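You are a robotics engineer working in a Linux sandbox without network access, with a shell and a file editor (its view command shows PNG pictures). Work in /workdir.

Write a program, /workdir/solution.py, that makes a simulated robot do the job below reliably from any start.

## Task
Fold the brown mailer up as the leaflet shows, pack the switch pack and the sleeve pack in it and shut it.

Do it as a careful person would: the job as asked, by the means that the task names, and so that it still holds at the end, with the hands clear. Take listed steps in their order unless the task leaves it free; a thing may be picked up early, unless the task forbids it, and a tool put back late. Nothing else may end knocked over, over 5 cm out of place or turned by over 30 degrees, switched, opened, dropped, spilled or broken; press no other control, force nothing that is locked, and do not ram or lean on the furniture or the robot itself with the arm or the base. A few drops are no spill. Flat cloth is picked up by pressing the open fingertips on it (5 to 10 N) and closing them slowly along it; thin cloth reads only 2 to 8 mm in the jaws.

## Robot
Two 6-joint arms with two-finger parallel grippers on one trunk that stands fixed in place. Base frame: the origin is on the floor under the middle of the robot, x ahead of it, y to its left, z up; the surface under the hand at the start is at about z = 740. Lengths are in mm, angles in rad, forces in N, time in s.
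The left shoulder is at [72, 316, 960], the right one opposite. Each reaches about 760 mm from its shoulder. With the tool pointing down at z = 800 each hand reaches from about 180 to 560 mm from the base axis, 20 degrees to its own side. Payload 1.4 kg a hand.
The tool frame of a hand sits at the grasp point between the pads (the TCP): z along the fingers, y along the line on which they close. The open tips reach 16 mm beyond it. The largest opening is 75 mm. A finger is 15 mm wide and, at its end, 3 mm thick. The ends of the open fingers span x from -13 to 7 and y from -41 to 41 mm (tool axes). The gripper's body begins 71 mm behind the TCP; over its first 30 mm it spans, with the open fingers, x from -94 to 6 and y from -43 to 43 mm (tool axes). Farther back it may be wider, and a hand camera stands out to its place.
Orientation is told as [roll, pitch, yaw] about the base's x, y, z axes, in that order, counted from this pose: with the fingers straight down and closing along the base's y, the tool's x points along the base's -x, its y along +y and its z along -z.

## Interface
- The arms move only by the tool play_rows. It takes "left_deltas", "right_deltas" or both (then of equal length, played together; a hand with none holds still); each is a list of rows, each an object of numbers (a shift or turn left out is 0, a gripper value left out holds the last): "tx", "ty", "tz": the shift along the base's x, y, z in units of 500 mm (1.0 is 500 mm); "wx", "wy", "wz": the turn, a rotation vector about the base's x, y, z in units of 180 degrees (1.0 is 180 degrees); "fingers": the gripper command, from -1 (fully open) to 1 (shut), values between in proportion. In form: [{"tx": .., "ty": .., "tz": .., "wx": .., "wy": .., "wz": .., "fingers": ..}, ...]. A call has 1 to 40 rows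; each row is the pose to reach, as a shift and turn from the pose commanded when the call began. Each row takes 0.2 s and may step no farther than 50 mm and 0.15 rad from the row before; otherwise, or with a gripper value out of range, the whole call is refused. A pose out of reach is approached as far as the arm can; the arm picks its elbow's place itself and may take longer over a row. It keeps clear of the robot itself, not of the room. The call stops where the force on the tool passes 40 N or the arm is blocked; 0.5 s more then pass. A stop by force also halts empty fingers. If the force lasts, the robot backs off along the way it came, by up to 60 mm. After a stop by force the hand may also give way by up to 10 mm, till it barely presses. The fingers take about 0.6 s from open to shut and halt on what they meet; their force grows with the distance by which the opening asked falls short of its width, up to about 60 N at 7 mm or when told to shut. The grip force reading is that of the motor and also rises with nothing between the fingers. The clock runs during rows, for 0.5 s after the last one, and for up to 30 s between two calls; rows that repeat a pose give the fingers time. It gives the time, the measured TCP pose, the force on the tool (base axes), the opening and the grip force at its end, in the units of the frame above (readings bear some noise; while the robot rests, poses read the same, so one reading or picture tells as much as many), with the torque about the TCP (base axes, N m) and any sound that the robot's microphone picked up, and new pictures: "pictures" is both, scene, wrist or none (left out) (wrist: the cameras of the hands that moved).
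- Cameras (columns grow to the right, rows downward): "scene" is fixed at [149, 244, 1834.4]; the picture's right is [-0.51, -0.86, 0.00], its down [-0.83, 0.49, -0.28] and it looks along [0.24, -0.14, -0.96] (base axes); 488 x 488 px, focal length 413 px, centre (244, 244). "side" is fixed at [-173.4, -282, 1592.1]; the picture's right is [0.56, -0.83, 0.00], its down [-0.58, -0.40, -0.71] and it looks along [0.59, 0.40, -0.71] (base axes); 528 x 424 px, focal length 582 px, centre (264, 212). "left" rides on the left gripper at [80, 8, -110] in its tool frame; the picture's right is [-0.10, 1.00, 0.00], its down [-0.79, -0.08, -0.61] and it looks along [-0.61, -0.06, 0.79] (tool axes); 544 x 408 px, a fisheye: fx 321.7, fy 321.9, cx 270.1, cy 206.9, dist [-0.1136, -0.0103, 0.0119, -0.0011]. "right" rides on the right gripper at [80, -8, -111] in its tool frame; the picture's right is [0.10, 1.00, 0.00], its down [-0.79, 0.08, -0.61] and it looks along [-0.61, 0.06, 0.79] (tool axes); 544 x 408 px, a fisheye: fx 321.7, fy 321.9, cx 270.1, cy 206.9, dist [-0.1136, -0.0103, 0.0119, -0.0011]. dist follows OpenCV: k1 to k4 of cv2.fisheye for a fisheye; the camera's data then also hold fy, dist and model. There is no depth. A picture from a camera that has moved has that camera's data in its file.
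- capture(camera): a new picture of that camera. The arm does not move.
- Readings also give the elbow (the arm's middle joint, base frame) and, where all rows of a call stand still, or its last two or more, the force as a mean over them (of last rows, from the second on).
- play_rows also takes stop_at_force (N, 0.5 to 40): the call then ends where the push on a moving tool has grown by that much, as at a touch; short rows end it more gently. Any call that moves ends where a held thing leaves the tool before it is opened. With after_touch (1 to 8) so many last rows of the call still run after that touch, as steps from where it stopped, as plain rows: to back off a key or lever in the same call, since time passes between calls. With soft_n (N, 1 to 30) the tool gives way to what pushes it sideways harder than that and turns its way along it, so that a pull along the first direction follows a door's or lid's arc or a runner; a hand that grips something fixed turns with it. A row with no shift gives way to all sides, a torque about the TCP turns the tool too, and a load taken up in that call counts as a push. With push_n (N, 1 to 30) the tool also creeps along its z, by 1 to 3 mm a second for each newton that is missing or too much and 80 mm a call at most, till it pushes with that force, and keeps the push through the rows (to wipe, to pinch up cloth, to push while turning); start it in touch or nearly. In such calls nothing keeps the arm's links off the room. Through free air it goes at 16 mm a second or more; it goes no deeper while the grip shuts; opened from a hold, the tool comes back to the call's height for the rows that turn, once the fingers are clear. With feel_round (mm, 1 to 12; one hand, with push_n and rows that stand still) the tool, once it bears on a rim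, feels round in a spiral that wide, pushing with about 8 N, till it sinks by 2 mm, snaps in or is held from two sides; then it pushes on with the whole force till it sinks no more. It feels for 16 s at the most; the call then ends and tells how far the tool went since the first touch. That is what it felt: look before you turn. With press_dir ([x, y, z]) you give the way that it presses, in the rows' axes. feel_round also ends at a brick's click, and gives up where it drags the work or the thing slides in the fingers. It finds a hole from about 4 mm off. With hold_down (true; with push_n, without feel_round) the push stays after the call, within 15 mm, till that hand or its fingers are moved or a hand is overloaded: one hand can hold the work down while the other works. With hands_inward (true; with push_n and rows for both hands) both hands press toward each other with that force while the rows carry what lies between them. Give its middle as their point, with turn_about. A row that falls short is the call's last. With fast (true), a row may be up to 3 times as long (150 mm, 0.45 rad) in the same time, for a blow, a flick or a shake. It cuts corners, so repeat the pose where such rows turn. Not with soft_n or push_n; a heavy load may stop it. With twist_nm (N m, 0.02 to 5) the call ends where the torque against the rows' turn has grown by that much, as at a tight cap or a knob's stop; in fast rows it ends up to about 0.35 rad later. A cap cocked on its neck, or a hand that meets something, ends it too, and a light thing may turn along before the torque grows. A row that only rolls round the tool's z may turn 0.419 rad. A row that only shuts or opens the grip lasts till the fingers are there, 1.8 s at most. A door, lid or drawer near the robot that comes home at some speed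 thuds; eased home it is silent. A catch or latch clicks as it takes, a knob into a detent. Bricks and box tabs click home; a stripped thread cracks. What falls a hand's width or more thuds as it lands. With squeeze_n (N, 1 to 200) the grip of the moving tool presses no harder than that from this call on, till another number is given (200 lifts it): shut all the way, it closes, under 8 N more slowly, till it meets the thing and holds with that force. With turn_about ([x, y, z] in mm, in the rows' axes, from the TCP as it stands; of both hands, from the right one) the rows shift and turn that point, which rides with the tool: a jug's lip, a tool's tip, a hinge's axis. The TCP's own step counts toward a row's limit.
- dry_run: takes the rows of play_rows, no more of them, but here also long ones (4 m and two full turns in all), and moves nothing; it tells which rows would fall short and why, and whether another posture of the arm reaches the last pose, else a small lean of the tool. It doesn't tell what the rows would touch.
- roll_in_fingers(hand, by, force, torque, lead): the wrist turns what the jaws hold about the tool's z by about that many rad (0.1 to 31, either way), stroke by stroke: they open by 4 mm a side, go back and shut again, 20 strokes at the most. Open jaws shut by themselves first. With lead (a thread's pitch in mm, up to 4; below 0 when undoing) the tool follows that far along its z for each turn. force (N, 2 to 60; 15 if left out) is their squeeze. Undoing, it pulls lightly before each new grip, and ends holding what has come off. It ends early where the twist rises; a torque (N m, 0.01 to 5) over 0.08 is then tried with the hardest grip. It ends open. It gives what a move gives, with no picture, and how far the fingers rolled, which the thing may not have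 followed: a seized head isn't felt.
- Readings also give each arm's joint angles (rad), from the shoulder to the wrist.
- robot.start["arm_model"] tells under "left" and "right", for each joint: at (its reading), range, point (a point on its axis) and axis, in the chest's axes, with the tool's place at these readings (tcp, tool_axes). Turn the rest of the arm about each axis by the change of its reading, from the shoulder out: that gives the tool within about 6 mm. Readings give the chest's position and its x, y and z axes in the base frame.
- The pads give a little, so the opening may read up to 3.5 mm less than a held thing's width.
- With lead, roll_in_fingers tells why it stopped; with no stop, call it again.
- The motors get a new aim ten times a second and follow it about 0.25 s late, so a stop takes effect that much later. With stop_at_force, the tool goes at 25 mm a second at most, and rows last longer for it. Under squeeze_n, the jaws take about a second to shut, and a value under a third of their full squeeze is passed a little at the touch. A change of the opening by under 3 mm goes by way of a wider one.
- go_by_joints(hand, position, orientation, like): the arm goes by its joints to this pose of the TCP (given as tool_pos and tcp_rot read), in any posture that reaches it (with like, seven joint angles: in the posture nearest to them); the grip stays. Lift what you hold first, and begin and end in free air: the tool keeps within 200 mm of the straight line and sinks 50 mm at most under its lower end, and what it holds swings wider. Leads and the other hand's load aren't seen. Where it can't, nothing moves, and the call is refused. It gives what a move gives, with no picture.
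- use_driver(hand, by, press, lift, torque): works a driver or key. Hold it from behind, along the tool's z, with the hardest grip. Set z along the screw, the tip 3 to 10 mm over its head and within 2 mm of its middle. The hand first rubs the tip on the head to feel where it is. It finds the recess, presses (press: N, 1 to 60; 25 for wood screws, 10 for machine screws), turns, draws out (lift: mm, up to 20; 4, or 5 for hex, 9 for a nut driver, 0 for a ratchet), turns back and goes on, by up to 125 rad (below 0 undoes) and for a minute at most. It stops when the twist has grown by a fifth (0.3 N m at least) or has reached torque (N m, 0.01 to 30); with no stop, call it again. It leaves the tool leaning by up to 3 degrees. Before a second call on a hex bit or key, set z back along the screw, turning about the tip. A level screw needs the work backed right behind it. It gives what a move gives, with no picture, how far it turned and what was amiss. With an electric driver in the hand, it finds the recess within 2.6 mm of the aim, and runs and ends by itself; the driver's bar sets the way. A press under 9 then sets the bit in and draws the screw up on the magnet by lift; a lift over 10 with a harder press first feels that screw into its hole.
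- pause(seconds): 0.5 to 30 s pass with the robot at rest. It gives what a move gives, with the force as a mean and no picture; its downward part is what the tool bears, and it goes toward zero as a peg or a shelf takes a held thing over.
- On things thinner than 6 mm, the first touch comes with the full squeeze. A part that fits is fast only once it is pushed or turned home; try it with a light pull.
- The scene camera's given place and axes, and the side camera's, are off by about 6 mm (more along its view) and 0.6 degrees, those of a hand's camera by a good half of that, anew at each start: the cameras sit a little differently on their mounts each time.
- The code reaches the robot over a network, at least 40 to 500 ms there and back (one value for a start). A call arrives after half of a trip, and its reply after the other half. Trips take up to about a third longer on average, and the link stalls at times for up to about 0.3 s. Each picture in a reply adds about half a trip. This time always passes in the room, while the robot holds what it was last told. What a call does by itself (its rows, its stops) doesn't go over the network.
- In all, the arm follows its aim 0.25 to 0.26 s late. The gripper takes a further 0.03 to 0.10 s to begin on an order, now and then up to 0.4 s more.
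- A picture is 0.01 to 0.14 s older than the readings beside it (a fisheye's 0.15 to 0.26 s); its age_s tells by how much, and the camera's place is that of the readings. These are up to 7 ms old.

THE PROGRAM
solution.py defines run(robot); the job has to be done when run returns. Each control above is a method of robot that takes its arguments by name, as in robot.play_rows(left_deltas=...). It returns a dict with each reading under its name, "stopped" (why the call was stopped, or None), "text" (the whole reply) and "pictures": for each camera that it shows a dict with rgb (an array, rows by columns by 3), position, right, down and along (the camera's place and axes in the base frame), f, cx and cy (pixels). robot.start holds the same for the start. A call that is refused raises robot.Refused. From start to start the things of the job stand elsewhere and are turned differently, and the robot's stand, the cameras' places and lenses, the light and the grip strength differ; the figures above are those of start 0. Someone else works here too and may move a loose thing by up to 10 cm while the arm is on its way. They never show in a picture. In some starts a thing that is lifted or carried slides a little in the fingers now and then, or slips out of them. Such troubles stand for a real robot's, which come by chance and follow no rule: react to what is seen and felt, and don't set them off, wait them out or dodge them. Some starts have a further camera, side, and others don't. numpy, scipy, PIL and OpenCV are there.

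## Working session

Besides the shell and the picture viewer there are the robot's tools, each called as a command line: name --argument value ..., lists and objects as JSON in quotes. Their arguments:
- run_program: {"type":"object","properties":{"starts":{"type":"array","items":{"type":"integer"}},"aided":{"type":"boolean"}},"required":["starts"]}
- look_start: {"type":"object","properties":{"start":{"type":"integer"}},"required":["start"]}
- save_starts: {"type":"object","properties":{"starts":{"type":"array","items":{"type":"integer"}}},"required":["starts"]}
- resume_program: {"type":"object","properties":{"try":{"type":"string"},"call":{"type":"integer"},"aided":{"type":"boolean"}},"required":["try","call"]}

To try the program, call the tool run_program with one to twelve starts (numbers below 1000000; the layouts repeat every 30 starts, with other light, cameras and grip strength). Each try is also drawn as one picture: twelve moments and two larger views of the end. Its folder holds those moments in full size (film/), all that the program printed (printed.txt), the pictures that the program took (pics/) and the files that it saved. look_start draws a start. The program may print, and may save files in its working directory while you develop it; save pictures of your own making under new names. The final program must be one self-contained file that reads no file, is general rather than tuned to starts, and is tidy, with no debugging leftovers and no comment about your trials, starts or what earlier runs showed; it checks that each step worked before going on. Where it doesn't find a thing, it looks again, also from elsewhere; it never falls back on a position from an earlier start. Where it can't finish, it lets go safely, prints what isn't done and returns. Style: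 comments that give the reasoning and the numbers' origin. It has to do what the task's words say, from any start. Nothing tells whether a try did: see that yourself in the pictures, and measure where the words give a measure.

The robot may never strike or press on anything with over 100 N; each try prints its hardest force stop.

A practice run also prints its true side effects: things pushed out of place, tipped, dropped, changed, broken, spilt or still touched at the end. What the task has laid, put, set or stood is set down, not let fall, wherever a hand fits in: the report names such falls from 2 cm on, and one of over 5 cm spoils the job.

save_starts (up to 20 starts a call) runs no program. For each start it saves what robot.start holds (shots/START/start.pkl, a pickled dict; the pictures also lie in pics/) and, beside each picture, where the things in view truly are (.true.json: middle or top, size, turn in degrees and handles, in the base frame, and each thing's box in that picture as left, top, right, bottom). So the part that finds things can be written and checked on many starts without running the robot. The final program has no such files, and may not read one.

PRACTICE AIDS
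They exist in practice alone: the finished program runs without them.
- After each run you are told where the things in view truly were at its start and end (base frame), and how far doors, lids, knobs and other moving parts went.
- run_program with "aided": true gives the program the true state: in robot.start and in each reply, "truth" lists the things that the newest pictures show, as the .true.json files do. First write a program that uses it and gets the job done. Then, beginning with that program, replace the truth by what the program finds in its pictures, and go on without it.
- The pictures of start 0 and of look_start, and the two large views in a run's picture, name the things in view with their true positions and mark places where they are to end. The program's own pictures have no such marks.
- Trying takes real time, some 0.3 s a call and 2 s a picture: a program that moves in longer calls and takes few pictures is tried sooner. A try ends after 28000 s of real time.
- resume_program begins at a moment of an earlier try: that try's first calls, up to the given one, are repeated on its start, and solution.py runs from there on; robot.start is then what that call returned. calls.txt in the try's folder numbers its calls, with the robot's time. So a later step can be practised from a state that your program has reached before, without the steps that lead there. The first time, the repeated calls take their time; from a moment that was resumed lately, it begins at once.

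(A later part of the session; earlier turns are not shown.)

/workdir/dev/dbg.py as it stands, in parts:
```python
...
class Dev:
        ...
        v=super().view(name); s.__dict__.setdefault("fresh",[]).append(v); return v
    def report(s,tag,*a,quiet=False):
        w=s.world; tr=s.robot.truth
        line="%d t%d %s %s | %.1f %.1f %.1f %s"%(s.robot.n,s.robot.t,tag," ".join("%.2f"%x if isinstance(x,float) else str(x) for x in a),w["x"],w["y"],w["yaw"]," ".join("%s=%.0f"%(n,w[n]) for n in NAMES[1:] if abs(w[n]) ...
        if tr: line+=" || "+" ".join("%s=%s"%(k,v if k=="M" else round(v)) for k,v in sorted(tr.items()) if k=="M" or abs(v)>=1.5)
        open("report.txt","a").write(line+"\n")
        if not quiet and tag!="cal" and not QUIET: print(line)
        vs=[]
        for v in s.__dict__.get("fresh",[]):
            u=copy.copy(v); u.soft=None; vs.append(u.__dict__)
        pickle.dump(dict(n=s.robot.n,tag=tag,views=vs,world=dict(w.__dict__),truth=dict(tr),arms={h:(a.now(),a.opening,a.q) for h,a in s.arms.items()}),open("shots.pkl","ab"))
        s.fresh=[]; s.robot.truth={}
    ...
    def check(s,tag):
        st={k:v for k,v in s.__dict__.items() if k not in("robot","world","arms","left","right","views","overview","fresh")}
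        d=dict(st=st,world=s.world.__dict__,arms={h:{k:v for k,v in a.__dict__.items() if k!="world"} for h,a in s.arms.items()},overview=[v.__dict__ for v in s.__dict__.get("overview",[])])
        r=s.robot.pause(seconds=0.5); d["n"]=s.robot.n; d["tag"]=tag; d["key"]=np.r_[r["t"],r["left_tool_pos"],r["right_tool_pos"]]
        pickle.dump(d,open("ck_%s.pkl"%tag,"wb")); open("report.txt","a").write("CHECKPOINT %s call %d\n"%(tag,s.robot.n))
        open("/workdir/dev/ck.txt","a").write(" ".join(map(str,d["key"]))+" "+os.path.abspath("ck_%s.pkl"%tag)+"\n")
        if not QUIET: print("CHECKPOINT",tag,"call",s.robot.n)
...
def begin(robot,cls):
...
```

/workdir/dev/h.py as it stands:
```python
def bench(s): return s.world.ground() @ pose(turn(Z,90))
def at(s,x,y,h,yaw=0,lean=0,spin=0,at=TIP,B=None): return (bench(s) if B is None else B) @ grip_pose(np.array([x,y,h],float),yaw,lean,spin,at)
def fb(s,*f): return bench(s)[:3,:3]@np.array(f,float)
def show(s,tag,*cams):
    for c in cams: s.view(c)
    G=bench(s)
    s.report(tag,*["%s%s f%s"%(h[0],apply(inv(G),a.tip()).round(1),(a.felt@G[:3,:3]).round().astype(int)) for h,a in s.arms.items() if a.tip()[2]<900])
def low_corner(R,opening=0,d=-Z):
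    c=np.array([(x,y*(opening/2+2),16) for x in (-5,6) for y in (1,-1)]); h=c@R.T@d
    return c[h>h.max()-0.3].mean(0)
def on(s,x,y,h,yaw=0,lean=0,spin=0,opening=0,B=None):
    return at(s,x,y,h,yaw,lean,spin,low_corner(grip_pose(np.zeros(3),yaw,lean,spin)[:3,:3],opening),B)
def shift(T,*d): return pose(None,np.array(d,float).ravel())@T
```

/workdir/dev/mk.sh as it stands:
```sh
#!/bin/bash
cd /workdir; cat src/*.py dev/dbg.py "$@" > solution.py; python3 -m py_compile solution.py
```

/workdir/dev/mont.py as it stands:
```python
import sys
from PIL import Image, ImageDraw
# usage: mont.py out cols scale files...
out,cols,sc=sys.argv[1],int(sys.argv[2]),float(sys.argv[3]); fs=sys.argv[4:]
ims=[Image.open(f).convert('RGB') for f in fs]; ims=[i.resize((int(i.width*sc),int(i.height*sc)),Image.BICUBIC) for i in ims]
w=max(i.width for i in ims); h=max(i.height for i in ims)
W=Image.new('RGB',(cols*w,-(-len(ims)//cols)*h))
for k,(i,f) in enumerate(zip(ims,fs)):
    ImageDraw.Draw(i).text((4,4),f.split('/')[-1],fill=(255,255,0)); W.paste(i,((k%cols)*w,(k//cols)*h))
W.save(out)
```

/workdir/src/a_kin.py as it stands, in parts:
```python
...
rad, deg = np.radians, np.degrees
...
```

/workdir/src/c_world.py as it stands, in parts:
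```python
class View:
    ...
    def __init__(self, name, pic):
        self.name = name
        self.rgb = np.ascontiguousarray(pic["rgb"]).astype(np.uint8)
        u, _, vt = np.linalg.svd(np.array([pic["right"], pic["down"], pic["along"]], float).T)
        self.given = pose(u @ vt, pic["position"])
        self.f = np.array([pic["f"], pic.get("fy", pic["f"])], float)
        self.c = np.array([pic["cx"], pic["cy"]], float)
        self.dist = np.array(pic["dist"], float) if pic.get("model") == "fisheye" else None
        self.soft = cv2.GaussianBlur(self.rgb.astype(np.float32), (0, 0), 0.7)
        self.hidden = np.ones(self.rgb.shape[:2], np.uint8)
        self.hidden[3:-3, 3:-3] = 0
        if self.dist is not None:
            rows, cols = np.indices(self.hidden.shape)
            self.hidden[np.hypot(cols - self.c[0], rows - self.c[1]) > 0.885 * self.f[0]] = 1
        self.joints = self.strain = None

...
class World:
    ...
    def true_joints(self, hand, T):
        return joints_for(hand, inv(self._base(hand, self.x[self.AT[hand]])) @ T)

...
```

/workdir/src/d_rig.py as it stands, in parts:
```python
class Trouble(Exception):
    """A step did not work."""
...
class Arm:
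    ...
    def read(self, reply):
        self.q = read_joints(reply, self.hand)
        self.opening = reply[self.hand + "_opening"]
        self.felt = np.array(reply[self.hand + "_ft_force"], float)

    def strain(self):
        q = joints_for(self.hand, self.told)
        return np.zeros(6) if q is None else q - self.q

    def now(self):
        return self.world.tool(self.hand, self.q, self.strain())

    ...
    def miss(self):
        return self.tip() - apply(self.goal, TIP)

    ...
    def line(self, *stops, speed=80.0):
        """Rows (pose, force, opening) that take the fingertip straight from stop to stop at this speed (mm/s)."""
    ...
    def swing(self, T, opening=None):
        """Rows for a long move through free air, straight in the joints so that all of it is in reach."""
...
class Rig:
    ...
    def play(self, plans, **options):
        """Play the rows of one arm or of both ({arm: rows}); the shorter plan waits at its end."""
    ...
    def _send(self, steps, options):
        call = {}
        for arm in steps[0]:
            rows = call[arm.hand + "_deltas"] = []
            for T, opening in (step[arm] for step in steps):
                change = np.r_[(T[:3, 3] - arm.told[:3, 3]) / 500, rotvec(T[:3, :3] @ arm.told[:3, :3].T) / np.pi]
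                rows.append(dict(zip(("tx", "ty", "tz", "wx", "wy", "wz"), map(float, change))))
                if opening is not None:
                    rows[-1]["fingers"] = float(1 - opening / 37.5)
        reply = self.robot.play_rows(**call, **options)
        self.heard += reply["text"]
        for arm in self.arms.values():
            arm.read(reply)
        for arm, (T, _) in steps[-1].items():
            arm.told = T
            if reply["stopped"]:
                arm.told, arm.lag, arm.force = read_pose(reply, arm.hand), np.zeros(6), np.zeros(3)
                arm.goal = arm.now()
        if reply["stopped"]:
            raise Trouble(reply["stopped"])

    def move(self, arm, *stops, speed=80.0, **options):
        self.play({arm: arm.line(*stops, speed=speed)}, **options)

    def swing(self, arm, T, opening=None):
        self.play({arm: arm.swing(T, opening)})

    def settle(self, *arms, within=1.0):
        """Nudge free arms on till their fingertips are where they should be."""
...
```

resume_program --try "runs/011_start26" --call 30 --aided true

```text
start 26: the program ran to its end; ended at 96 s after 41 calls; force stops 0; side effects: sm box is still touched; picture: runs/014_start26/film.png
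truly, at the start (base frame, mm): brown mailer middle [392.0, 27.0, 742.0], turned -76.0 degrees; switch pack middle [404.0, -317.0, 749.0], turned -107.0 degrees; brown mailer inside top [395.0, 28.0, 743.0], turned -76.0 degrees; sleeve pack middle [565.0, 377.0, 748.0], turned 3.0 degrees; brown mailer right front ear middle [336.0, -105.0, 742.0], turned to -0.0 degrees (shut 90.0, open 0.0); brown mailer right outer wall middle [421.0, -93.0, 742.0], turned to -0.0 degrees (shut 90.0, open 0.0); brown mailer right wall top middle [429.0, -126.0, 742.0], turned to -0.0 degrees (shut 90.0, open 0.0); brown mailer right inner wall middle [437.0, -158.0, 742.0], turned to -0.0 degrees (shut 90.0, open 0.0); brown mailer front wall middle [307.0, 7.0, 742.0], turned to -0.0 degrees (shut 90.0, open 0.0); brown mailer right back ear middle [502.0, -64.0, 742.0], turned to -0.0 degrees (shut 90.0, open 0.0); brown mailer back wall middle [476.0, 48.0, 742.0], turned to -0.0 degrees (shut 90.0, open 0.0); brown mailer left front ear middle [281.0, 119.0, 742.0], turned to -0.0 degrees (shut 90.0, open 0.0); brown mailer left inner wall middle [346.0, 213.0, 742.0], turned to -0.0 degrees (shut 90.0, open 0.0); brown mailer left outer wall middle [362.0, 148.0, 742.0], turned to -0.0 degrees (shut 90.0, open 0.0); brown mailer right lid wing middle [584.0, -33.0, 742.0], turned to -0.0 degrees (shut 90.0, open 0.0); brown mailer left wall top middle [354.0, 181.0, 742.0], turned to -0.0 degrees (shut 90.0, open 0.0)
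truly, at the end (base frame, mm): brown mailer middle [438.0, 27.0, 741.0], turned -74.0 degrees; switch pack middle [404.0, -317.0, 749.0], turned -107.0 degrees; brown mailer inside top [442.0, 28.0, 743.0], turned -74.0 degrees; sleeve pack middle [565.0, 377.0, 748.0], turned 3.0 degrees; brown mailer front wall middle [355.0, 4.0, 742.0], turned to 0.0 degrees (shut 90.0, open 0.0); brown mailer left outer wall middle [405.0, 147.0, 742.0], turned to 0.0 degrees (shut 90.0, open 0.0); brown mailer right front ear middle [386.0, -106.0, 742.0], turned to 0.0 degrees (shut 90.0, open 0.0); brown mailer left back ear middle [490.0, 161.0, 742.0], turned to 0.0 degrees (shut 90.0, open 0.0); brown mailer back wall middle [522.0, 51.0, 742.0], turned to 0.0 degrees (shut 90.0, open 0.0); brown mailer left wall top middle [396.0, 179.0, 742.0], turned to 0.0 degrees (shut 90.0, open 0.0); brown mailer left front ear middle [325.0, 115.0, 742.0], turned to 0.0 degrees (shut 90.0, open 0.0); brown mailer left inner wall middle [387.0, 212.0, 742.0], turned to -0.0 degrees (shut 90.0, open 0.0); brown mailer right outer wall middle [471.0, -92.0, 742.0], turned to 0.1 degrees (shut 90.0, open 0.0); brown mailer left lid wing middle [577.0, 174.0, 742.0], turned to 0.1 degrees (shut 90.0, open 0.0); brown mailer right wall top middle [480.0, -125.0, 742.0], turned to 0.0 degrees (shut 90.0, open 0.0); brown mailer lid middle [604.0, 73.0, 742.0], turned to -0.0 degrees (shut 90.0, open 0.0)
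truly, parts that move: brown mailer right front ear turns from 90 (shut) to 0 (open) degrees: -0 at the start, -0 to -0 on the way, 0 at the end; brown mailer right outer wall turns from 90 (shut) to 0 (open) degrees: -0 at the start, -0 to 0.1 on the way, 0.1 at the end; brown mailer right wall top turns from 90 (shut) to 0 (open) degrees: -0 at the start, -0 to -0 on the way, 0 at the end; brown mailer right inner wall turns from 90 (shut) to 0 (open) degrees: -0 at the start, -0 to -0 on the way, 0 at the end; brown mailer front wall turns from 90 (shut) to 0 (open) degrees: -0 at the start, -0 to 0.1 on the way, 0 at the end; brown mailer right back ear turns from 90 (shut) to 0 (open) degrees: -0 at the start, -0 to -0 on the way, 0 at the end; brown mailer back wall turns from 90 (shut) to 0 (open) degrees: -0 at the start, -0 to -0 on the way, 0 at the end; brown mailer left front ear turns from 90 (shut) to 0 (open) degrees: -0 at the start, -0 to -0 on the way, 0 at the end
resumed /workdir/runs/011_start26/ck_cal.pkl mismatch 0.6
32 t56 down l[ 3.3 73.   4. ] f[-2  2  8] r[  1.5 -69.3   2.6] f[ 0 -1  6] | 391.9 20.4 -76.6 
34 t57 drag0.4 l[ 4.2 73.1  3.9] f[-5  1  6] r[  2.5 -70.1   2.3] f[-7 -1  6] | 391.9 20.4 -76.6  || M=(392, 27, 741, -76, 0)
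36 t59 drag0.6 l[12.5 72.3  3.7] f[-4  2  5] r[ 10.8 -72.4   2.9] f[-6 -1  6] | 391.9 20.4 -76.6  || M=(398, 28, 741, -76, 0)
38 t60 drag0.8 l[29.1 68.8  3.9] f[-5  2  5] r[ 26.4 -76.4   2.6] f[-5  0  4] | 391.9 20.4 -76.6  || M=(410, 28, 741, -76, 0)
40 t62 drag1.0 l[62.1 59.3  5.2] f[-1  1  1] r[ 59.5 -82.2   3.4] f[0 1 1] | 391.9 20.4 -76.6  || M=(428, 28, 741, -76, 0)
42 t63 drag1.2 l[101.2  50.7   7.4] f[-3  1  1] r[ 95.1 -91.2   3.6] f[-4 -1  1] | 391.9 20.4 -76.6  || M=(437, 27, 741, -75, 0)
46 t66 look 0.98 0.96 | 436.6 20.2 -75.3  || M=(437, 27, 741, -75, 0)
50 t72 ready l[15.8 50.1 29.6] f[ 1 -1  0] r[-121.5  -49.    18.9] f[0 1 2] | 436.6 20.2 -75.3 
52 t74 low l[14.1 51.8  7.3] f[ 0  2 19] r[-122.3  -49.6    6.3] f[-4 -2  6] | 436.6 20.2 -75.3  || M=(437, 27, 741, -75, 0)
CHECKPOINT low call 53
55 t78 push l[13.5 51.9  7. ] f[-1  1 20] r[-97.5 -37.7  16.7] f[-2 -2  3] | 436.6 20.2 -75.3  || M=(437, 27, 741, -75, 0)
57 t79 lift l[13.5 51.9  7. ] f[ 0  2 20] r[-75.2 -28.6  42.4] f[-1  0 -3] | 436.6 20.2 -75.3  || M=(437, 27, 741, -75, 0)
59 t83 back l[13.5 51.9  7. ] f[ 0  1 19] r[-117.2  -45.8    6.6] f[ 0 -1  3] | 436.6 20.2 -75.3  || M=(437, 27, 741, -75, 0)
61 t85 push l[13.8 51.6  7.2] f[ 0  1 19] r[-112.3  -45.6    7.3] f[-8 -2  4] | 436.6 20.2 -75.3  || M=(437, 27, 741, -75, 0)
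63 t86 lift l[13.8 51.6  7.2] f[ 0  2 21] r[-92.9 -34.3  28.2] f[-1  0 -2] | 436.6 20.2 -75.3  || M=(438, 27, 741, -75, 0)
65 t89 back l[13.8 51.5  7.2] f[ 0  2 19] r[-119.8  -46.3    6.5] f[-2 -1  6] | 436.6 20.2 -75.3  || M=(438, 27, 741, -75, 0)
67 t91 push l[14.2 51.2  7.4] f[-1  2 20] r[-110.   -44.7    8.7] f[-7 -1  4] | 436.6 20.2 -75.3  || M=(438, 27, 741, -75, 0)
69 t92 lift l[14.2 51.2  7.4] f[ 0  2 20] r[-88.5 -35.7  32.1] f[-1  0 -3] | 436.6 20.2 -75.3  || M=(438, 27, 741, -74, 0)
71 t95 back l[14.2 51.2  7.4] f[ 0  2 19] r[-118.4  -46.2    6.7] f[-1  0  6] | 436.6 20.2 -75.3  || M=(438, 27, 741, -74, 0)
```

```bash
cd /workdir && python3 - <<'E'
import re
s=open('dev/dbg.py').read()
s=s.replace('''    def report(s,tag''','''    def _send(s,steps,options):
        q0={a:a.q.copy() for a in steps[0]}
        try: super()._send(steps,options)
        finally:
            for a in steps[0]:
                g=s.world.true_joints(a.hand,a.goal); n=s.world.true_joints(a.hand,a.now())
                if g is None or n is None: continue
                f=lambda v:" ".join("%6.2f"%x for x in v)
                open("joints.txt","a").write("%3d %s %2d | mv %s | strain %s | lag %s | short %s | F %s | felt %s | miss %s | q %s\\n"%(s.robot.n,a.hand[0],len(steps),f(deg(a.q-q0[a])),f(deg(a.strain())),f(a.lag),f(deg(g-n)),f(a.force),f(a.felt),f(a.miss()),f(a.q)))
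    def report(s,tag''',1)
s=s.replace('''"%s=%s"%(k,v if k=="M" else round(v)) for k,v in sorted(tr.items()) if k=="M" or abs(v)>=1.5''','''"%s=%s"%(k,v if k=="M" or abs(v)<5 else round(v)) for k,v in sorted(tr.items()) if k=="M" or abs(v)>=0.5''')
open('dev/dbg.py','w').write(s)
E
cat > dev/e6.py <<'E'
def run(robot):
    s,tag=begin(robot,Setup)
    L,R=s.left,s.right; w=s.world
    E=lambda x,h=0: on(s,x,-45,h,0,9,90,40)
    s.move(R,shift(R.goal,0,0,15)); s.swing(R,E(-123,12),40); s.settle(R); print(R.miss())
    s.move(R,E(-123,0),dict(force=(0,0,-1.5)),speed=30); show(s,"low")
    s.move(R,dict(to=E(-118,0),force=fb(s,3,0,-2),rows=2)); show(s,"touch")
    R.goal=R.now()
    s.move(R,dict(force=fb(s,7,0,-2),rows=2)); show(s,"push","right")
    R.goal=R.now()
    for k in range(7):
        s.move(R,dict(to=shift(R.goal,0,0,1+k/2),force=fb(s,7,0,0),rows=2)); show(s,"lift","right")
E
bash dev/mk.sh dev/h.py dev/e6.py
```

```text
(no output)
```

resume_program --try "runs/014_start26" --call 53 --aided true

```text
start 26: the program ran to its end; ended at 95 s after 23 calls; force stops 0; side effects: sm box is still touched; picture: runs/015_start26/film.png
truly, at the start (base frame, mm): brown mailer middle [392.0, 27.0, 742.0], turned -76.0 degrees; switch pack middle [404.0, -317.0, 749.0], turned -107.0 degrees; brown mailer inside top [395.0, 28.0, 743.0], turned -76.0 degrees; sleeve pack middle [565.0, 377.0, 748.0], turned 3.0 degrees; brown mailer right front ear middle [336.0, -105.0, 742.0], turned to -0.0 degrees (shut 90.0, open 0.0); brown mailer right outer wall middle [421.0, -93.0, 742.0], turned to -0.0 degrees (shut 90.0, open 0.0); brown mailer right wall top middle [429.0, -126.0, 742.0], turned to -0.0 degrees (shut 90.0, open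 0.0); brown mailer right inner wall middle [437.0, -158.0, 742.0], turned to -0.0 degrees (shut 90.0, open 0.0); brown mailer front wall middle [307.0, 7.0, 742.0], turned to -0.0 degrees (shut 90.0, open 0.0); brown mailer right back ear middle [502.0, -64.0, 742.0], turned to -0.0 degrees (shut 90.0, open 0.0); brown mailer back wall middle [476.0, 48.0, 742.0], turned to -0.0 degrees (shut 90.0, open 0.0); brown mailer left front ear middle [281.0, 119.0, 742.0], turned to -0.0 degrees (shut 90.0, open 0.0); brown mailer left inner wall middle [346.0, 213.0, 742.0], turned to -0.0 degrees (shut 90.0, open 0.0); brown mailer left outer wall middle [362.0, 148.0, 742.0], turned to -0.0 degrees (shut 90.0, open 0.0); brown mailer right lid wing middle [584.0, -33.0, 742.0], turned to -0.0 degrees (shut 90.0, open 0.0); brown mailer left wall top middle [354.0, 181.0, 742.0], turned to -0.0 degrees (shut 90.0, open 0.0)
truly, at the end (base frame, mm): brown mailer middle [443.0, 28.0, 741.0], turned -72.0 degrees; switch pack middle [404.0, -317.0, 749.0], turned -107.0 degrees; brown mailer inside top [446.0, 29.0, 743.0], turned -72.0 degrees; sleeve pack middle [565.0, 377.0, 748.0], turned 3.0 degrees; brown mailer left outer wall middle [405.0, 146.0, 742.0], turned to 0.1 degrees (shut 90.0, open 0.0); brown mailer front wall middle [360.0, 1.0, 742.0], turned to 0.0 degrees (shut 90.0, open 0.0); brown mailer left back ear middle [489.0, 164.0, 742.0], turned to 0.1 degrees (shut 90.0, open 0.0); brown mailer left wall top middle [394.0, 178.0, 742.0], turned to 0.0 degrees (shut 90.0, open 0.0); brown mailer back wall middle [526.0, 55.0, 742.0], turned to 0.1 degrees (shut 90.0, open 0.0); brown mailer right front ear middle [396.0, -108.0, 742.0], turned to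 0.0 degrees (shut 90.0, open 0.0); brown mailer left front ear middle [326.0, 111.0, 742.0], turned to 0.0 degrees (shut 90.0, open 0.0); brown mailer right outer wall middle [481.0, -90.0, 742.0], turned to 0.2 degrees (shut 90.0, open 0.0); brown mailer left inner wall middle [384.0, 210.0, 742.0], turned to -0.0 degrees (shut 90.0, open 0.0); brown mailer right wall top middle [491.0, -122.0, 742.0], turned to 0.0 degrees (shut 90.0, open 0.0); brown mailer left lid wing middle [575.0, 180.0, 742.0], turned to 0.1 degrees (shut 90.0, open 0.0); brown mailer lid middle [607.0, 81.0, 742.0], turned to -0.1 degrees (shut 90.0, open 0.0)
truly, parts that move: brown mailer right front ear turns from 90 (shut) to 0 (open) degrees: -0 at the start, -0 to -0 on the way, 0 at the end; brown mailer right outer wall turns from 90 (shut) to 0 (open) degrees: -0 at the start, -0 to 0.2 on the way, 0.2 at the end; brown mailer right wall top turns from 90 (shut) to 0 (open) degrees: -0 at the start, -0 to -0 on the way, 0 at the end; brown mailer right inner wall turns from 90 (shut) to 0 (open) degrees: -0 at the start, -0 to -0 on the way, 0 at the end; brown mailer front wall turns from 90 (shut) to 0 (open) degrees: -0 at the start, -0 to 0.1 on the way, 0 at the end; brown mailer right back ear turns from 90 (shut) to 0 (open) degrees: -0 at the start, -0 to -0 on the way, 0 at the end; brown mailer back wall turns from 90 (shut) to 0 (open) degrees: -0 at the start, -0 to 0.1 on the way, 0.1 at the end; brown mailer left front ear turns from 90 (shut) to 0 (open) degrees: -0 at the start, -0 to -0 on the way, 0 at the end
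resumed /workdir/runs/014_start26/ck_low.pkl mismatch 0.7
[-2.7 -2.5 -0.8]
59 t82 low l[13.5 51.9  7. ] f[ 1  2 18] r[-102.6  -44.3    4.2] f[1 0 6] | 436.6 20.2 -75.3 
60 t84 touch l[13.5 51.9  7. ] f[ 0  1 20] r[-95.9 -43.6   3.9] f[-3  1  3] | 436.6 20.2 -75.3 
62 t85 push l[13.8 51.6  7.2] f[ 1  1 19] r[-96.4 -45.1   3.2] f[-7 -1  2] | 436.6 20.2 -75.3  || M=(438, 27, 741, -75, 0)
64 t86 lift l[14.8 51.5  7.3] f[ 0  1 18] r[-92.7 -47.2   4.2] f[-7  0  0] | 436.6 20.2 -75.3  || M=(440, 28, 741, -73, 0)
66 t87 lift l[16.7 52.   7.6] f[-1  0 20] r[-52.3 -32.6  23.8] f[ 1  0 -1] | 436.6 20.2 -75.3  || M=(443, 28, 741, -72, 0)
68 t89 lift l[16.7 52.   7.6] f[-1  1 19] r[-50.2 -31.7  26.5] f[-1  0 -2] | 436.6 20.2 -75.3  || M=(443, 28, 741, -72, 0)
70 t90 lift l[16.7 52.   7.6] f[ 0  1 19] r[-48.7 -31.   28.8] f[ 0 -1 -1] | 436.6 20.2 -75.3  || M=(443, 28, 741, -72, 0)
72 t91 lift l[16.7 52.   7.6] f[ 0  1 19] r[-46.5 -29.7  33. ] f[ 0  1 -1] | 436.6 20.2 -75.3  || M=(443, 28, 741, -72, 0)
74 t92 lift l[16.7 52.   7.6] f[ 0  1 19] r[-45.3 -29.8  38.5] f[-2 -2 -1] | 436.6 20.2 -75.3  || M=(443, 28, 741, -72, 0)
76 t94 lift l[16.6 51.9  7.6] f[ 0  0 20] r[-46.3 -30.7  41. ] f[ 0  0 -2] | 436.6 20.2 -75.3  || M=(443, 28, 741, -72, 0)
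```

```bash
cd /workdir && cut -c1-265 runs/015_start26/joints.txt | head -12; ls runs/015_start26/pics | grep png; python3 dev/mont.py dev/a.png 2 1.3 $(ls runs/015_start26/pics/*right.png | sed -n '1,2p')
```

```text
 54 r  1 | mv  -0.23  -3.38   0.29   2.58  -0.40  -0.06 | strain  -0.21  -0.74   0.31   0.38  -0.46   0.27 | lag  -1.00  -1.00   1.00   1.00  -0.20   0.87 | short   0.21  -0.09  -0.50   0.73  -0.26  -0.17 | F   0.00   0.00   0.00 | felt   0.00   0.80  -3.10 | miss 
 55 r  6 | mv -13.41   5.90 -34.15  54.60 -27.33  -4.30 | strain  -0.25   0.62  -0.56   0.26  -0.38  -0.57 | lag  -1.00   1.00  -1.00   1.00  -1.00  -1.00 | short   0.15  -0.35  -0.25   0.61   0.20  -0.19 | F   0.00   0.00   0.00 | felt  -3.70  -3.30   1.40 | miss 
 56 r  1 | mv   0.11  -0.23  -0.40   0.52   0.11  -0.52 | strain   0.14  -0.99  -0.36   0.24   0.36  -0.21 | lag   0.02  -1.00  -1.00   1.00   0.31  -1.00 | short   0.23  -0.21   0.16   0.09   0.26   0.39 | F   0.00   0.00   0.00 | felt   0.90   1.10  -2.20 | miss 
 57 r  1 | mv   0.29  -0.17   0.00   0.11   0.40   0.57 | strain   0.38  -0.98   0.35   0.20   0.47   0.46 | lag   1.00  -1.00   0.06   1.00   1.00   1.00 | short   0.01  -0.04   0.20  -0.02  -0.14   0.00 | F   0.00   0.00   0.00 | felt   1.70   0.70  -1.50 | miss 
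 58 r  1 | mv   0.11  -0.23   0.80   0.00  -0.11   0.00 | strain   0.28  -0.79   0.22   0.12   0.03   0.46 | lag   1.00  -1.00   1.00   0.86   0.07   1.00 | short  -0.11   0.20  -0.61  -0.02  -0.09   0.00 | F   0.00   0.00   0.00 | felt   2.10   1.80  -0.60 | miss 
 59 r  3 | mv   0.11   1.78   0.17  -2.23   0.00   0.11 | strain   0.18   1.25   0.72  -0.52  -0.59   0.42 | lag   1.00   1.00   1.00  -1.00   0.08   1.00 | short  -0.26   0.26  -0.30   0.04  -0.25  -0.10 | F   0.00   0.00  -1.50 | felt   0.90   0.10   5.70 | miss 
 60 r  2 | mv  -0.74   0.92  -1.78   0.63   0.11  -0.92 | strain  -0.69   0.73  -0.62  -3.38   0.74  -0.99 | lag  -1.00   1.00  -1.00   1.00  -0.28  -1.00 | short  -0.18  -0.03   0.15  -0.10  -0.19   0.13 | F   2.90   0.76  -2.00 | felt  -2.90   0.40   2.60 | miss 
 61 r  2 | mv  -0.06   0.00   0.00  -0.23   0.17  -0.46 | strain  -0.97   0.23  -1.82  -7.90   2.97  -1.77 | lag  -1.00   1.00  -1.00   1.00  -0.28  -1.00 | short   0.04  -0.03  -0.07   0.15  -0.13   0.44 | F   6.77   1.78  -2.00 | felt  -6.80  -3.20   1.60 | miss 
 63 r  2 | mv  -0.18   0.13  -0.56   0.14   0.63  -0.84 | strain  -0.83  -1.40  -1.50  -8.10   3.13  -1.46 | lag  -1.00   0.03  -1.00   1.00  -0.28  -1.00 | short   0.19  -0.38   0.57   0.03  -0.62   0.84 | F   6.77   1.78   0.00 | felt  -6.70  -2.20   0.30 | miss 
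 65 r  2 | mv  -0.54  -1.27  -1.36  -5.82   1.73  -0.97 | strain  -0.32  -0.99  -0.74  -1.53   1.24  -0.55 | lag  -1.00  -1.00  -1.00   1.00  -0.28  -1.00 | short   0.73   0.91   1.36   6.69  -2.54   1.78 | F   6.77   1.78   0.00 | felt   1.00   0.50  -1.40 | miss 
 67 r  2 | mv  -0.04  -0.12  -0.54   0.15   0.02  -0.14 | strain  -0.32  -0.98  -0.69  -0.38   0.89  -0.44 | lag  -1.00  -1.00  -1.00   1.00  -0.28  -1.00 | short   0.73   0.91   1.40   7.87  -2.89   1.89 | F   6.77   1.78   0.00 | felt  -1.20  -0.40  -2.10 | miss 
 69 r  2 | mv  -0.04  -0.03  -0.64   0.51  -0.13  -0.09 | strain  -0.32  -1.10  -0.66  -0.05   0.89  -0.44 | lag  -1.00  -1.00  -1.00   1.00  -0.28  -1.00 | short   0.72   0.78   1.43   8.21  -2.89   1.89 | F   6.77   1.78   0.00 | felt  -0.20  -1.20  -1.10 | miss 
077_right.png
079_right.png
082_right.png
084_right.png
086_right.png
089_right.png
091_right.png
093_right.png
```

View /workdir/dev/a.png

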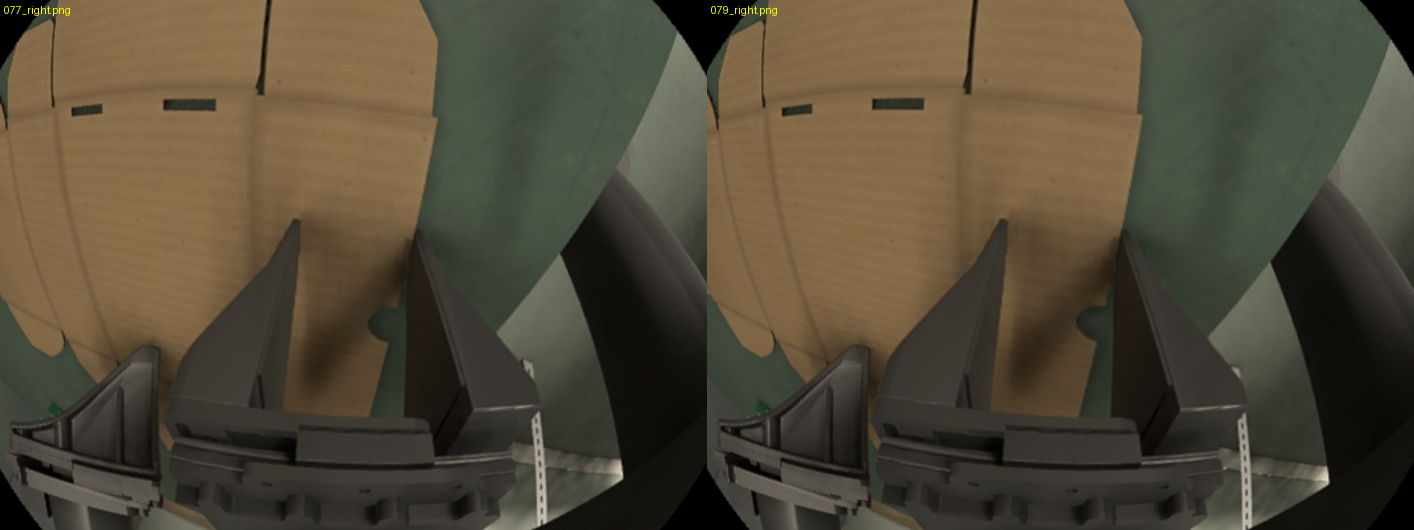

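```bash
cd /workdir && cat > dev/e6.py <<'E'
def run(robot):
    s,tag=begin(robot,Setup)
    L,R=s.left,s.right; w=s.world
    hold=lambda h: on(s,15,-45,h,0,20,0,75)
    def E(a,r=48,lean=50): return at(s,-56.5-r*np.cos(rad(a))-3.5*np.sin(rad(a)),72,1.5+r*np.sin(rad(a))-3.5*np.cos(rad(a)),0,lean,-90)
    s.play({R:R.swing(hold(25),75),L:L.swing(at(s,-135,72,20,0,50,-90),0)})
    s.play({R:R.line(hold(3),dict(force=(0,0,-20)),speed=40),L:L.line(at(s,-135,72,-14,0,50,-90),E(-12),speed=50)}); show(s,"low","left")
    s.check("under")
    for a in (0,10,20,30,45,60,20,60,75,90,110,130,90,60,30):
        s.move(L,E(a,48 if a<100 else 52,50 if a<70 else 40),dict(rows=1)); show(s,"a%d"%a,"left")
    s.robot.pause(seconds=5); show(s,"wait","left","side")
    s.check("front")
E
bash dev/mk.sh dev/h.py dev/e6.py
```

```text
(no output)
```

resume_program --try "runs/011_start26" --call 30 --aided true

```text
start 26: the program ran to its end; ended at 86 s after 38 calls; force stops 0; side effects: none; picture: runs/016_start26/film.png
truly, at the start (base frame, mm): brown mailer middle [392.0, 27.0, 742.0], turned -76.0 degrees; switch pack middle [404.0, -317.0, 749.0], turned -107.0 degrees; brown mailer inside top [395.0, 28.0, 743.0], turned -76.0 degrees; sleeve pack middle [565.0, 377.0, 748.0], turned 3.0 degrees; brown mailer right front ear middle [336.0, -105.0, 742.0], turned to -0.0 degrees (shut 90.0, open 0.0); brown mailer right outer wall middle [421.0, -93.0, 742.0], turned to -0.0 degrees (shut 90.0, open 0.0); brown mailer right wall top middle [429.0, -126.0, 742.0], turned to -0.0 degrees (shut 90.0, open 0.0); brown mailer right inner wall middle [437.0, -158.0, 742.0], turned to -0.0 degrees (shut 90.0, open 0.0); brown mailer front wall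 middle [307.0, 7.0, 742.0], turned to -0.0 degrees (shut 90.0, open 0.0); brown mailer right back ear middle [502.0, -64.0, 742.0], turned to -0.0 degrees (shut 90.0, open 0.0); brown mailer back wall middle [476.0, 48.0, 742.0], turned to -0.0 degrees (shut 90.0, open 0.0); brown mailer left front ear middle [281.0, 119.0, 742.0], turned to -0.0 degrees (shut 90.0, open 0.0); brown mailer left inner wall middle [346.0, 213.0, 742.0], turned to -0.0 degrees (shut 90.0, open 0.0); brown mailer left outer wall middle [362.0, 148.0, 742.0], turned to -0.0 degrees (shut 90.0, open 0.0); brown mailer right lid wing middle [584.0, -33.0, 742.0], turned to -0.0 degrees (shut 90.0, open 0.0); brown mailer left wall top middle [354.0, 181.0, 742.0], turned to -0.0 degrees (shut 90.0, open 0.0)
truly, at the end (base frame, mm): brown mailer middle [392.0, 27.0, 742.0], turned -76.0 degrees; switch pack middle [404.0, -317.0, 749.0], turned -107.0 degrees; brown mailer inside top [395.0, 28.0, 743.0], turned -76.0 degrees; sleeve pack middle [565.0, 377.0, 748.0], turned 3.0 degrees; brown mailer right outer wall middle [421.0, -93.0, 742.0], turned to -0.0 degrees (shut 90.0, open 0.0); brown mailer left front ear middle [281.0, 119.0, 742.0], turned to -0.0 degrees (shut 90.0, open 0.0); brown mailer back wall middle [476.0, 48.0, 742.0], turned to -0.0 degrees (shut 90.0, open 0.0); brown mailer right back ear middle [502.0, -64.0, 742.0], turned to -0.0 degrees (shut 90.0, open 0.0); brown mailer front wall middle [307.0, 7.0, 742.0], turned to -0.0 degrees (shut 90.0, open 0.0); brown mailer right wall top middle [429.0, -126.0, 742.0], turned to -0.0 degrees (shut 90.0, open 0.0); brown mailer right front ear middle [336.0, -105.0, 742.0], turned to -0.0 degrees (shut 90.0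, open 0.0); brown mailer left outer wall middle [362.0, 148.0, 742.0], turned to -0.0 degrees (shut 90.0, open 0.0); brown mailer right inner wall middle [437.0, -158.0, 742.0], turned to -0.0 degrees (shut 90.0, open 0.0); brown mailer left wall top middle [354.0, 181.0, 742.0], turned to -0.0 degrees (shut 90.0, open 0.0); brown mailer lid middle [559.0, 68.0, 742.0], turned to 0.0 degrees (shut 90.0, open 0.0); brown mailer right lid wing middle [584.0, -33.0, 742.0], turned to -0.0 degrees (shut 90.0, open 0.0)
truly, parts that move: brown mailer right front ear turns from 90 (shut) to 0 (open) degrees: -0 at the start, -0 to -0 on the way, -0 at the end; brown mailer right outer wall turns from 90 (shut) to 0 (open) degrees: -0 at the start, -0 to -0 on the way, -0 at the end; brown mailer right wall top turns from 90 (shut) to 0 (open) degrees: -0 at the start, -0 to -0 on the way, -0 at the end; brown mailer right inner wall turns from 90 (shut) to 0 (open) degrees: -0 at the start, -0 to -0 on the way, -0 at the end; brown mailer front wall turns from 90 (shut) to 0 (open) degrees: -0 at the start, -0 to -0 on the way, -0 at the end; brown mailer right back ear turns from 90 (shut) to 0 (open) degrees: -0 at the start, -0 to -0 on the way, -0 at the end; brown mailer back wall turns from 90 (shut) to 0 (open) degrees: -0 at the start, -0 to -0 on the way, -0 at the end; brown mailer left front ear turns from 90 (shut) to 0 (open) degrees: -0 at the start, -0 to -0 on the way, -0 at the end
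uld meet the robot's body; short by 15.0 mm and 0.07 rad)
   # 32 left hand out of reach, approached as far as the arm can: row 1 (row 1: the arm would meet the robot's body; short by 8.0 mm and 0.0 rad)
33 t55 low l[-101.1   94.3   33.9] f[1 0 3] r[ 26.1 -41.9  28. ] f[2 1 0] | 391.9 20.4 -76.6  || M=(392, 27, 742, -76, 0)
CHECKPOINT under call 34
36 t58 a0 l[-107.3   97.5   34.7] f[ 0 -1 -2] r[ 24.3 -42.7  26.2] f[ 0 -1  1] | 391.9 20.4 -76.6  || M=(392, 27, 742, -76, 0)
38 t59 a10 l[-107.1   96.2   43.6] f[ 1  0 -2] r[ 23.6 -43.1  25.6] f[ 0 -1  0] | 391.9 20.4 -76.6  || M=(392, 27, 742, -76, 0)
40 t60 a20 l[-105.3   97.6   50.9] f[ 0  0 -2] r[ 23.6 -43.1  25.6] f[1 0 1] | 391.9 20.4 -76.6  || M=(392, 27, 742, -76, 0)
42 t62 a30 l[-102.9   97.5   58.2] f[-1  0 -2] r[ 23.6 -43.1  25.6] f[0 0 1] | 391.9 20.4 -76.6  || M=(392, 27, 742, -76, 0)
44 t63 a45 l[-95.3  98.5  68.5] f[ 0  0 -2] r[ 23.6 -43.1  25.6] f[1 0 1] | 391.9 20.4 -76.6  || M=(392, 27, 742, -76, 0)
46 t64 a60 l[-85.3  97.   76.8] f[ 0 -1 -2] r[ 23.6 -43.1  25.6] f[0 0 1] | 391.9 20.4 -76.6  || M=(392, 27, 742, -76, 0)
48 t66 a20 l[-105.3   88.8   52.7] f[1 1 2] r[ 23.6 -43.1  25.6] f[ 0 -1  1] | 391.9 20.4 -76.6  || M=(392, 27, 742, -76, 0)
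50 t68 a60 l[-86.2  96.9  77.2] f[ 0  0 -3] r[ 23.6 -43.1  25.6] f[0 0 2] | 391.9 20.4 -76.6  || M=(392, 27, 742, -76, 0)
52 t69 a75 l[-72.6  89.8  85.4] f[ 0  0 -1] r[ 23.6 -43.1  25.6] f[0 0 0] | 391.9 20.4 -76.6  || M=(392, 27, 742, -76, 0)
54 t71 a90 l[-59.5  89.   89.2] f[ 0 -1 -2] r[ 23.6 -43.1  25.6] f[1 0 1] | 391.9 20.4 -76.6  || M=(392, 27, 742, -76, 0)
56 t72 a110 l[-40.7  90.1  92.5] f[-1  2 -1] r[ 23.2 -43.2  25.4] f[0 0 1] | 391.9 20.4 -76.6  || M=(392, 27, 742, -76, 0)
   # 57 left hand out of reach, approached as far as the arm can: row 1 (row 1: the arm would meet the other arm; short by 5.0 mm and 0.0 rad)
58 t73 a130 l[-36.   89.1  91.8] f[-1  0  0] r[ 23.2 -43.2  25.4] f[0 0 2] | 391.9 20.4 -76.6  || M=(392, 27, 742, -76, 0)
60 t75 a90 l[-73.  90.  96.] f[ 1 -2  0] r[ 23.2 -43.2  25.4] f[ 0 -1  1] | 391.9 20.4 -76.6  || M=(392, 27, 742, -76, 0)
62 t76 a60 l[-98.   91.6  85.9] f[1 0 1] r[ 22.6 -42.   25.4] f[ 1 -1  1] | 391.9 20.4 -76.6  || M=(392, 27, 742, -76, 0)
64 t78 a30 l[-113.5   90.2   68.8] f[0 2 1] r[ 22.6 -42.   25.4] f[ 1 -1  0] | 391.9 20.4 -76.6  || M=(392, 27, 742, -76, 0)
67 t84 wait l[-113.7   89.8   68.8] f[0 2 1] r[ 22.6 -42.   25.4] f[ 1 -1  0] | 391.9 20.4 -76.6  || M=(392, 27, 742, -76, 0)
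CHECKPOINT front call 68
```

```bash
cd /workdir && head -8 runs/016_start26/printed.txt | cut -c1-260; python3 dev/mont.py dev/a.png 2 1.5 $(ls runs/016_start26/pics/*side.png | tail -1) shots/0/pics/000_side.png shots/2/pics/000_side.png shots/8/pics/000_side.png
```

```text
resumed /workdir/runs/011_start26/ck_cal.pkl mismatch 0.6
   # 31 left hand out of reach, approached as far as the arm can: row 14 (row 14: the arm would meet the robot's body; short by 15.0 mm and 0.07 rad)
   # 32 left hand out of reach, approached as far as the arm can: row 1 (row 1: the arm would meet the robot's body; short by 8.0 mm and 0.0 rad)
33 t55 low l[-101.1   94.3   33.9] f[1 0 3] r[ 26.1 -41.9  28. ] f[2 1 0] | 391.9 20.4 -76.6  || M=(392, 27, 742, -76, 0)
CHECKPOINT under call 34
36 t58 a0 l[-107.3   97.5   34.7] f[ 0 -1 -2] r[ 24.3 -42.7  26.2] f[ 0 -1  1] | 391.9 20.4 -76.6  || M=(392, 27, 742, -76, 0)
38 t59 a10 l[-107.1   96.2   43.6] f[ 1  0 -2] r[ 23.6 -43.1  25.6] f[ 0 -1  0] | 391.9 20.4 -76.6  || M=(392, 27, 742, -76, 0)
40 t60 a20 l[-105.3   97.6   50.9] f[ 0  0 -2] r[ 23.6 -43.1  25.6] f[1 0 1] | 391.9 20.4 -76.6  || M=(392, 27, 742, -76, 0)
```

View /workdir/dev/a.png

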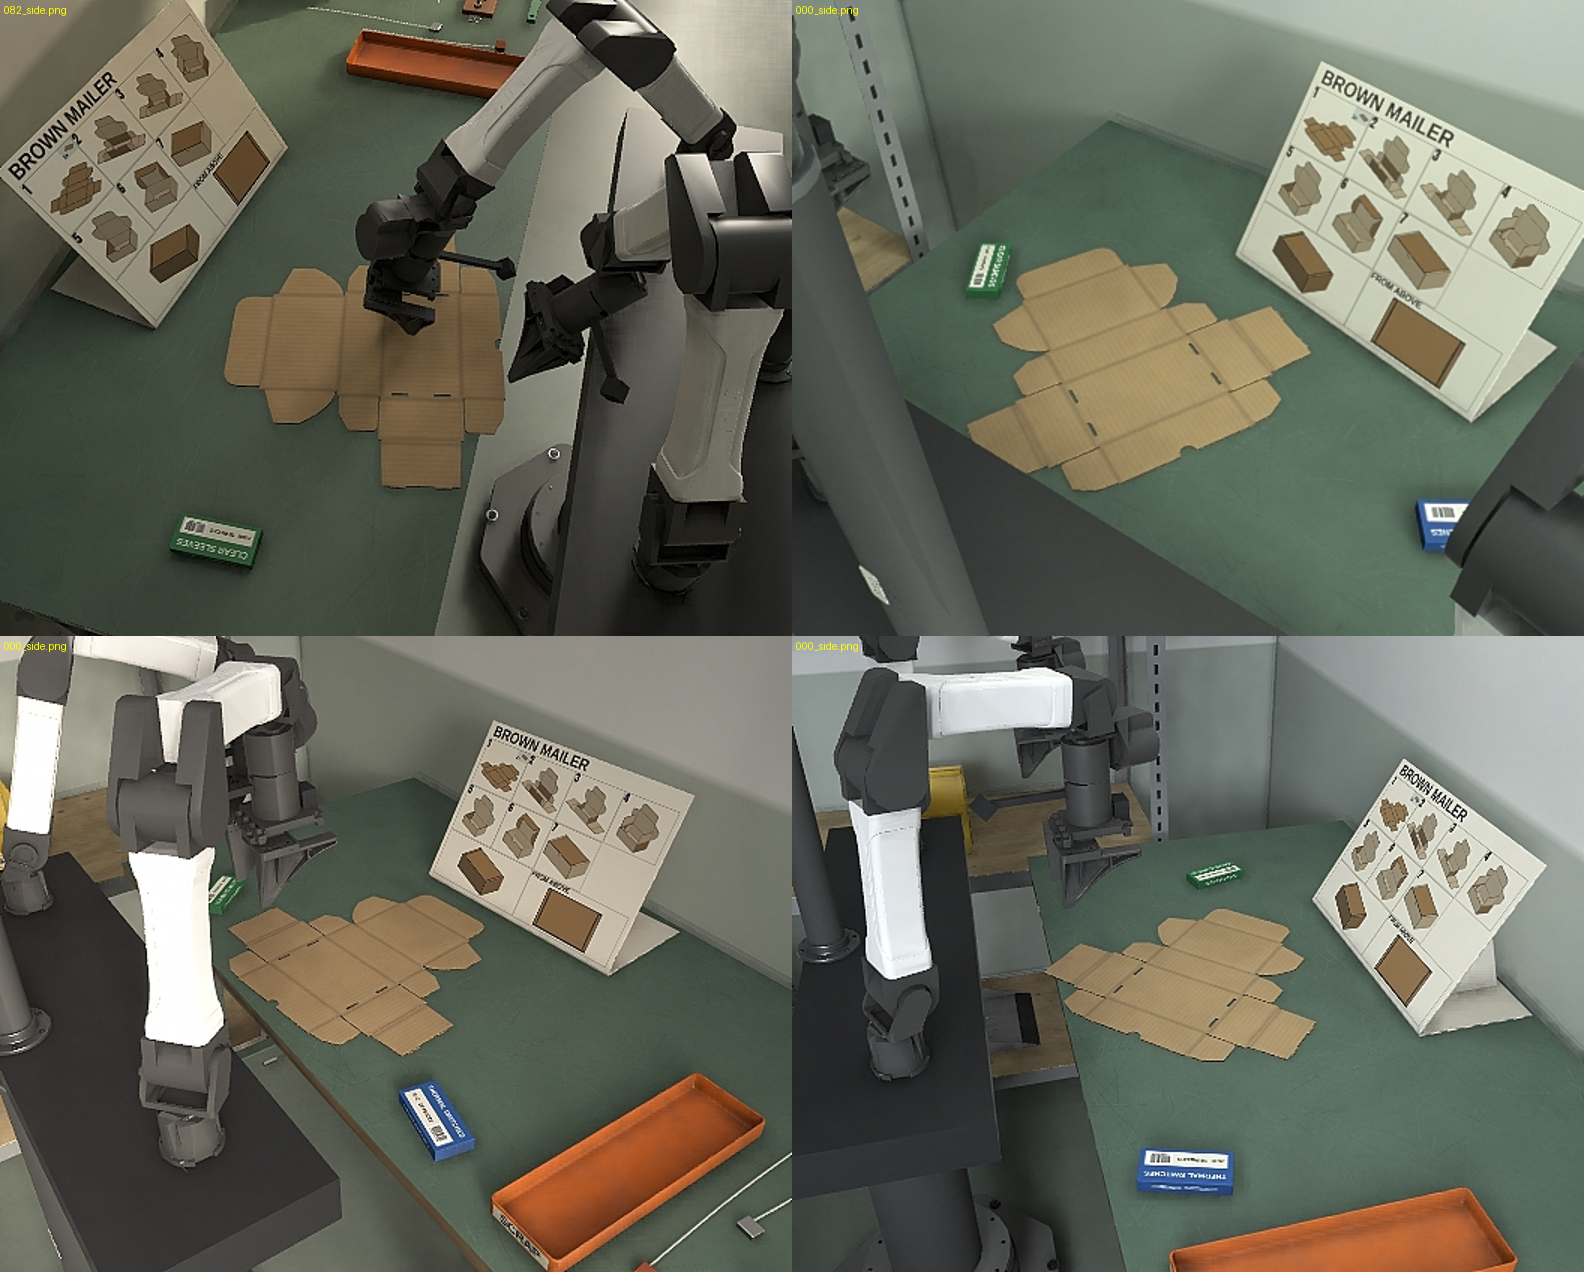

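```bash
cd /workdir && python3 - <<'E'
import json,numpy as np
def ray(s,u,v):
    c=json.load(open(f'shots/{s}/pics/000_side.json')); d=np.array(c['right'])*(u-c['cx'])/c['f']+np.array(c['down'])*(v-c['cy'])/c['f']+np.array(c['along']); return np.array(c['position']),d/np.linalg.norm(d)
def tri(*rs):
    A=sum(np.eye(3)-np.outer(d,d) for p,d in rs); b=sum((np.eye(3)-np.outer(d,d))@p for p,d in rs); return np.linalg.solve(A,b).round()
print(tri(ray(2,226.7,363.3),ray(8,138.7,326.7)))
for z in (880,893,905):
  print(z,[ (lambda p,d:(p+d*(z-p[2])/d[2]).round()[:2])(*ray(*a)) for a in ((2,226.7,363.3),(8,138.7,326.7),(26,418,72),(26,378,420),(2,50,145))])
s=open('src/d_rig.py').read()
s=s.replace('''        for arm, (T, _) in steps[-1].items():
            arm.told = T
            if reply["stopped"]:''','''        short = [line for line in reply["text"].split("\\n") if "out of reach" in line]
        for arm, (T, _) in steps[-1].items():
            arm.told = T
            if reply["stopped"] or short:''').replace('''        if reply["stopped"]:
            raise Trouble(reply["stopped"])''','''        if reply["stopped"] or short:
            raise Trouble(reply["stopped"] or short[0])''')
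open('src/d_rig.py','w').write(s)
E
cat > dev/e6.py <<'E'
def run(robot):
    s,tag=begin(robot,Setup)
    L,R=s.left,s.right; w=s.world
    hold=lambda h: on(s,0,-60,h,90,15,0,75)
    E=lambda y,h=0: on(s,0,y,h,-90,62,90,20)
    s.play({R:R.swing(hold(25),75),L:L.swing(E(232,25),20)})
    s.play({R:R.line(hold(3),dict(force=(0,0,-25)),speed=40),L:L.line(E(232),dict(force=fb(s,0,1,-2)),speed=40)}); show(s,"low","left")
    s.check("spat")
    for y in (226,222,218,214,210,205,200):
        s.move(L,dict(to=E(y),force=fb(s,0,-2,-2.5),rows=2)); show(s,"y%d"%y,"left")
    for h in (4,8,12,16,20,25,30):
        s.move(L,dict(to=E(200,h),force=fb(s,0,-2,-2.5),rows=2)); show(s,"h%d"%h,"left")
E
bash dev/mk.sh dev/h.py dev/e6.py
```

```text
[ 162. -454.  875.]
880 [array([ 161., -456.]), array([ 161., -462.]), array([ 167., -400.]), array([157., 399.]), array([174., 373.])]
893 [array([ 155., -465.]), array([ 161., -476.]), array([ 169., -383.]), array([159., 402.]), array([168., 348.])]
905 [array([ 150., -474.]), array([ 162., -489.]), array([ 170., -368.]), array([161., 405.]), array([163., 324.])]
```

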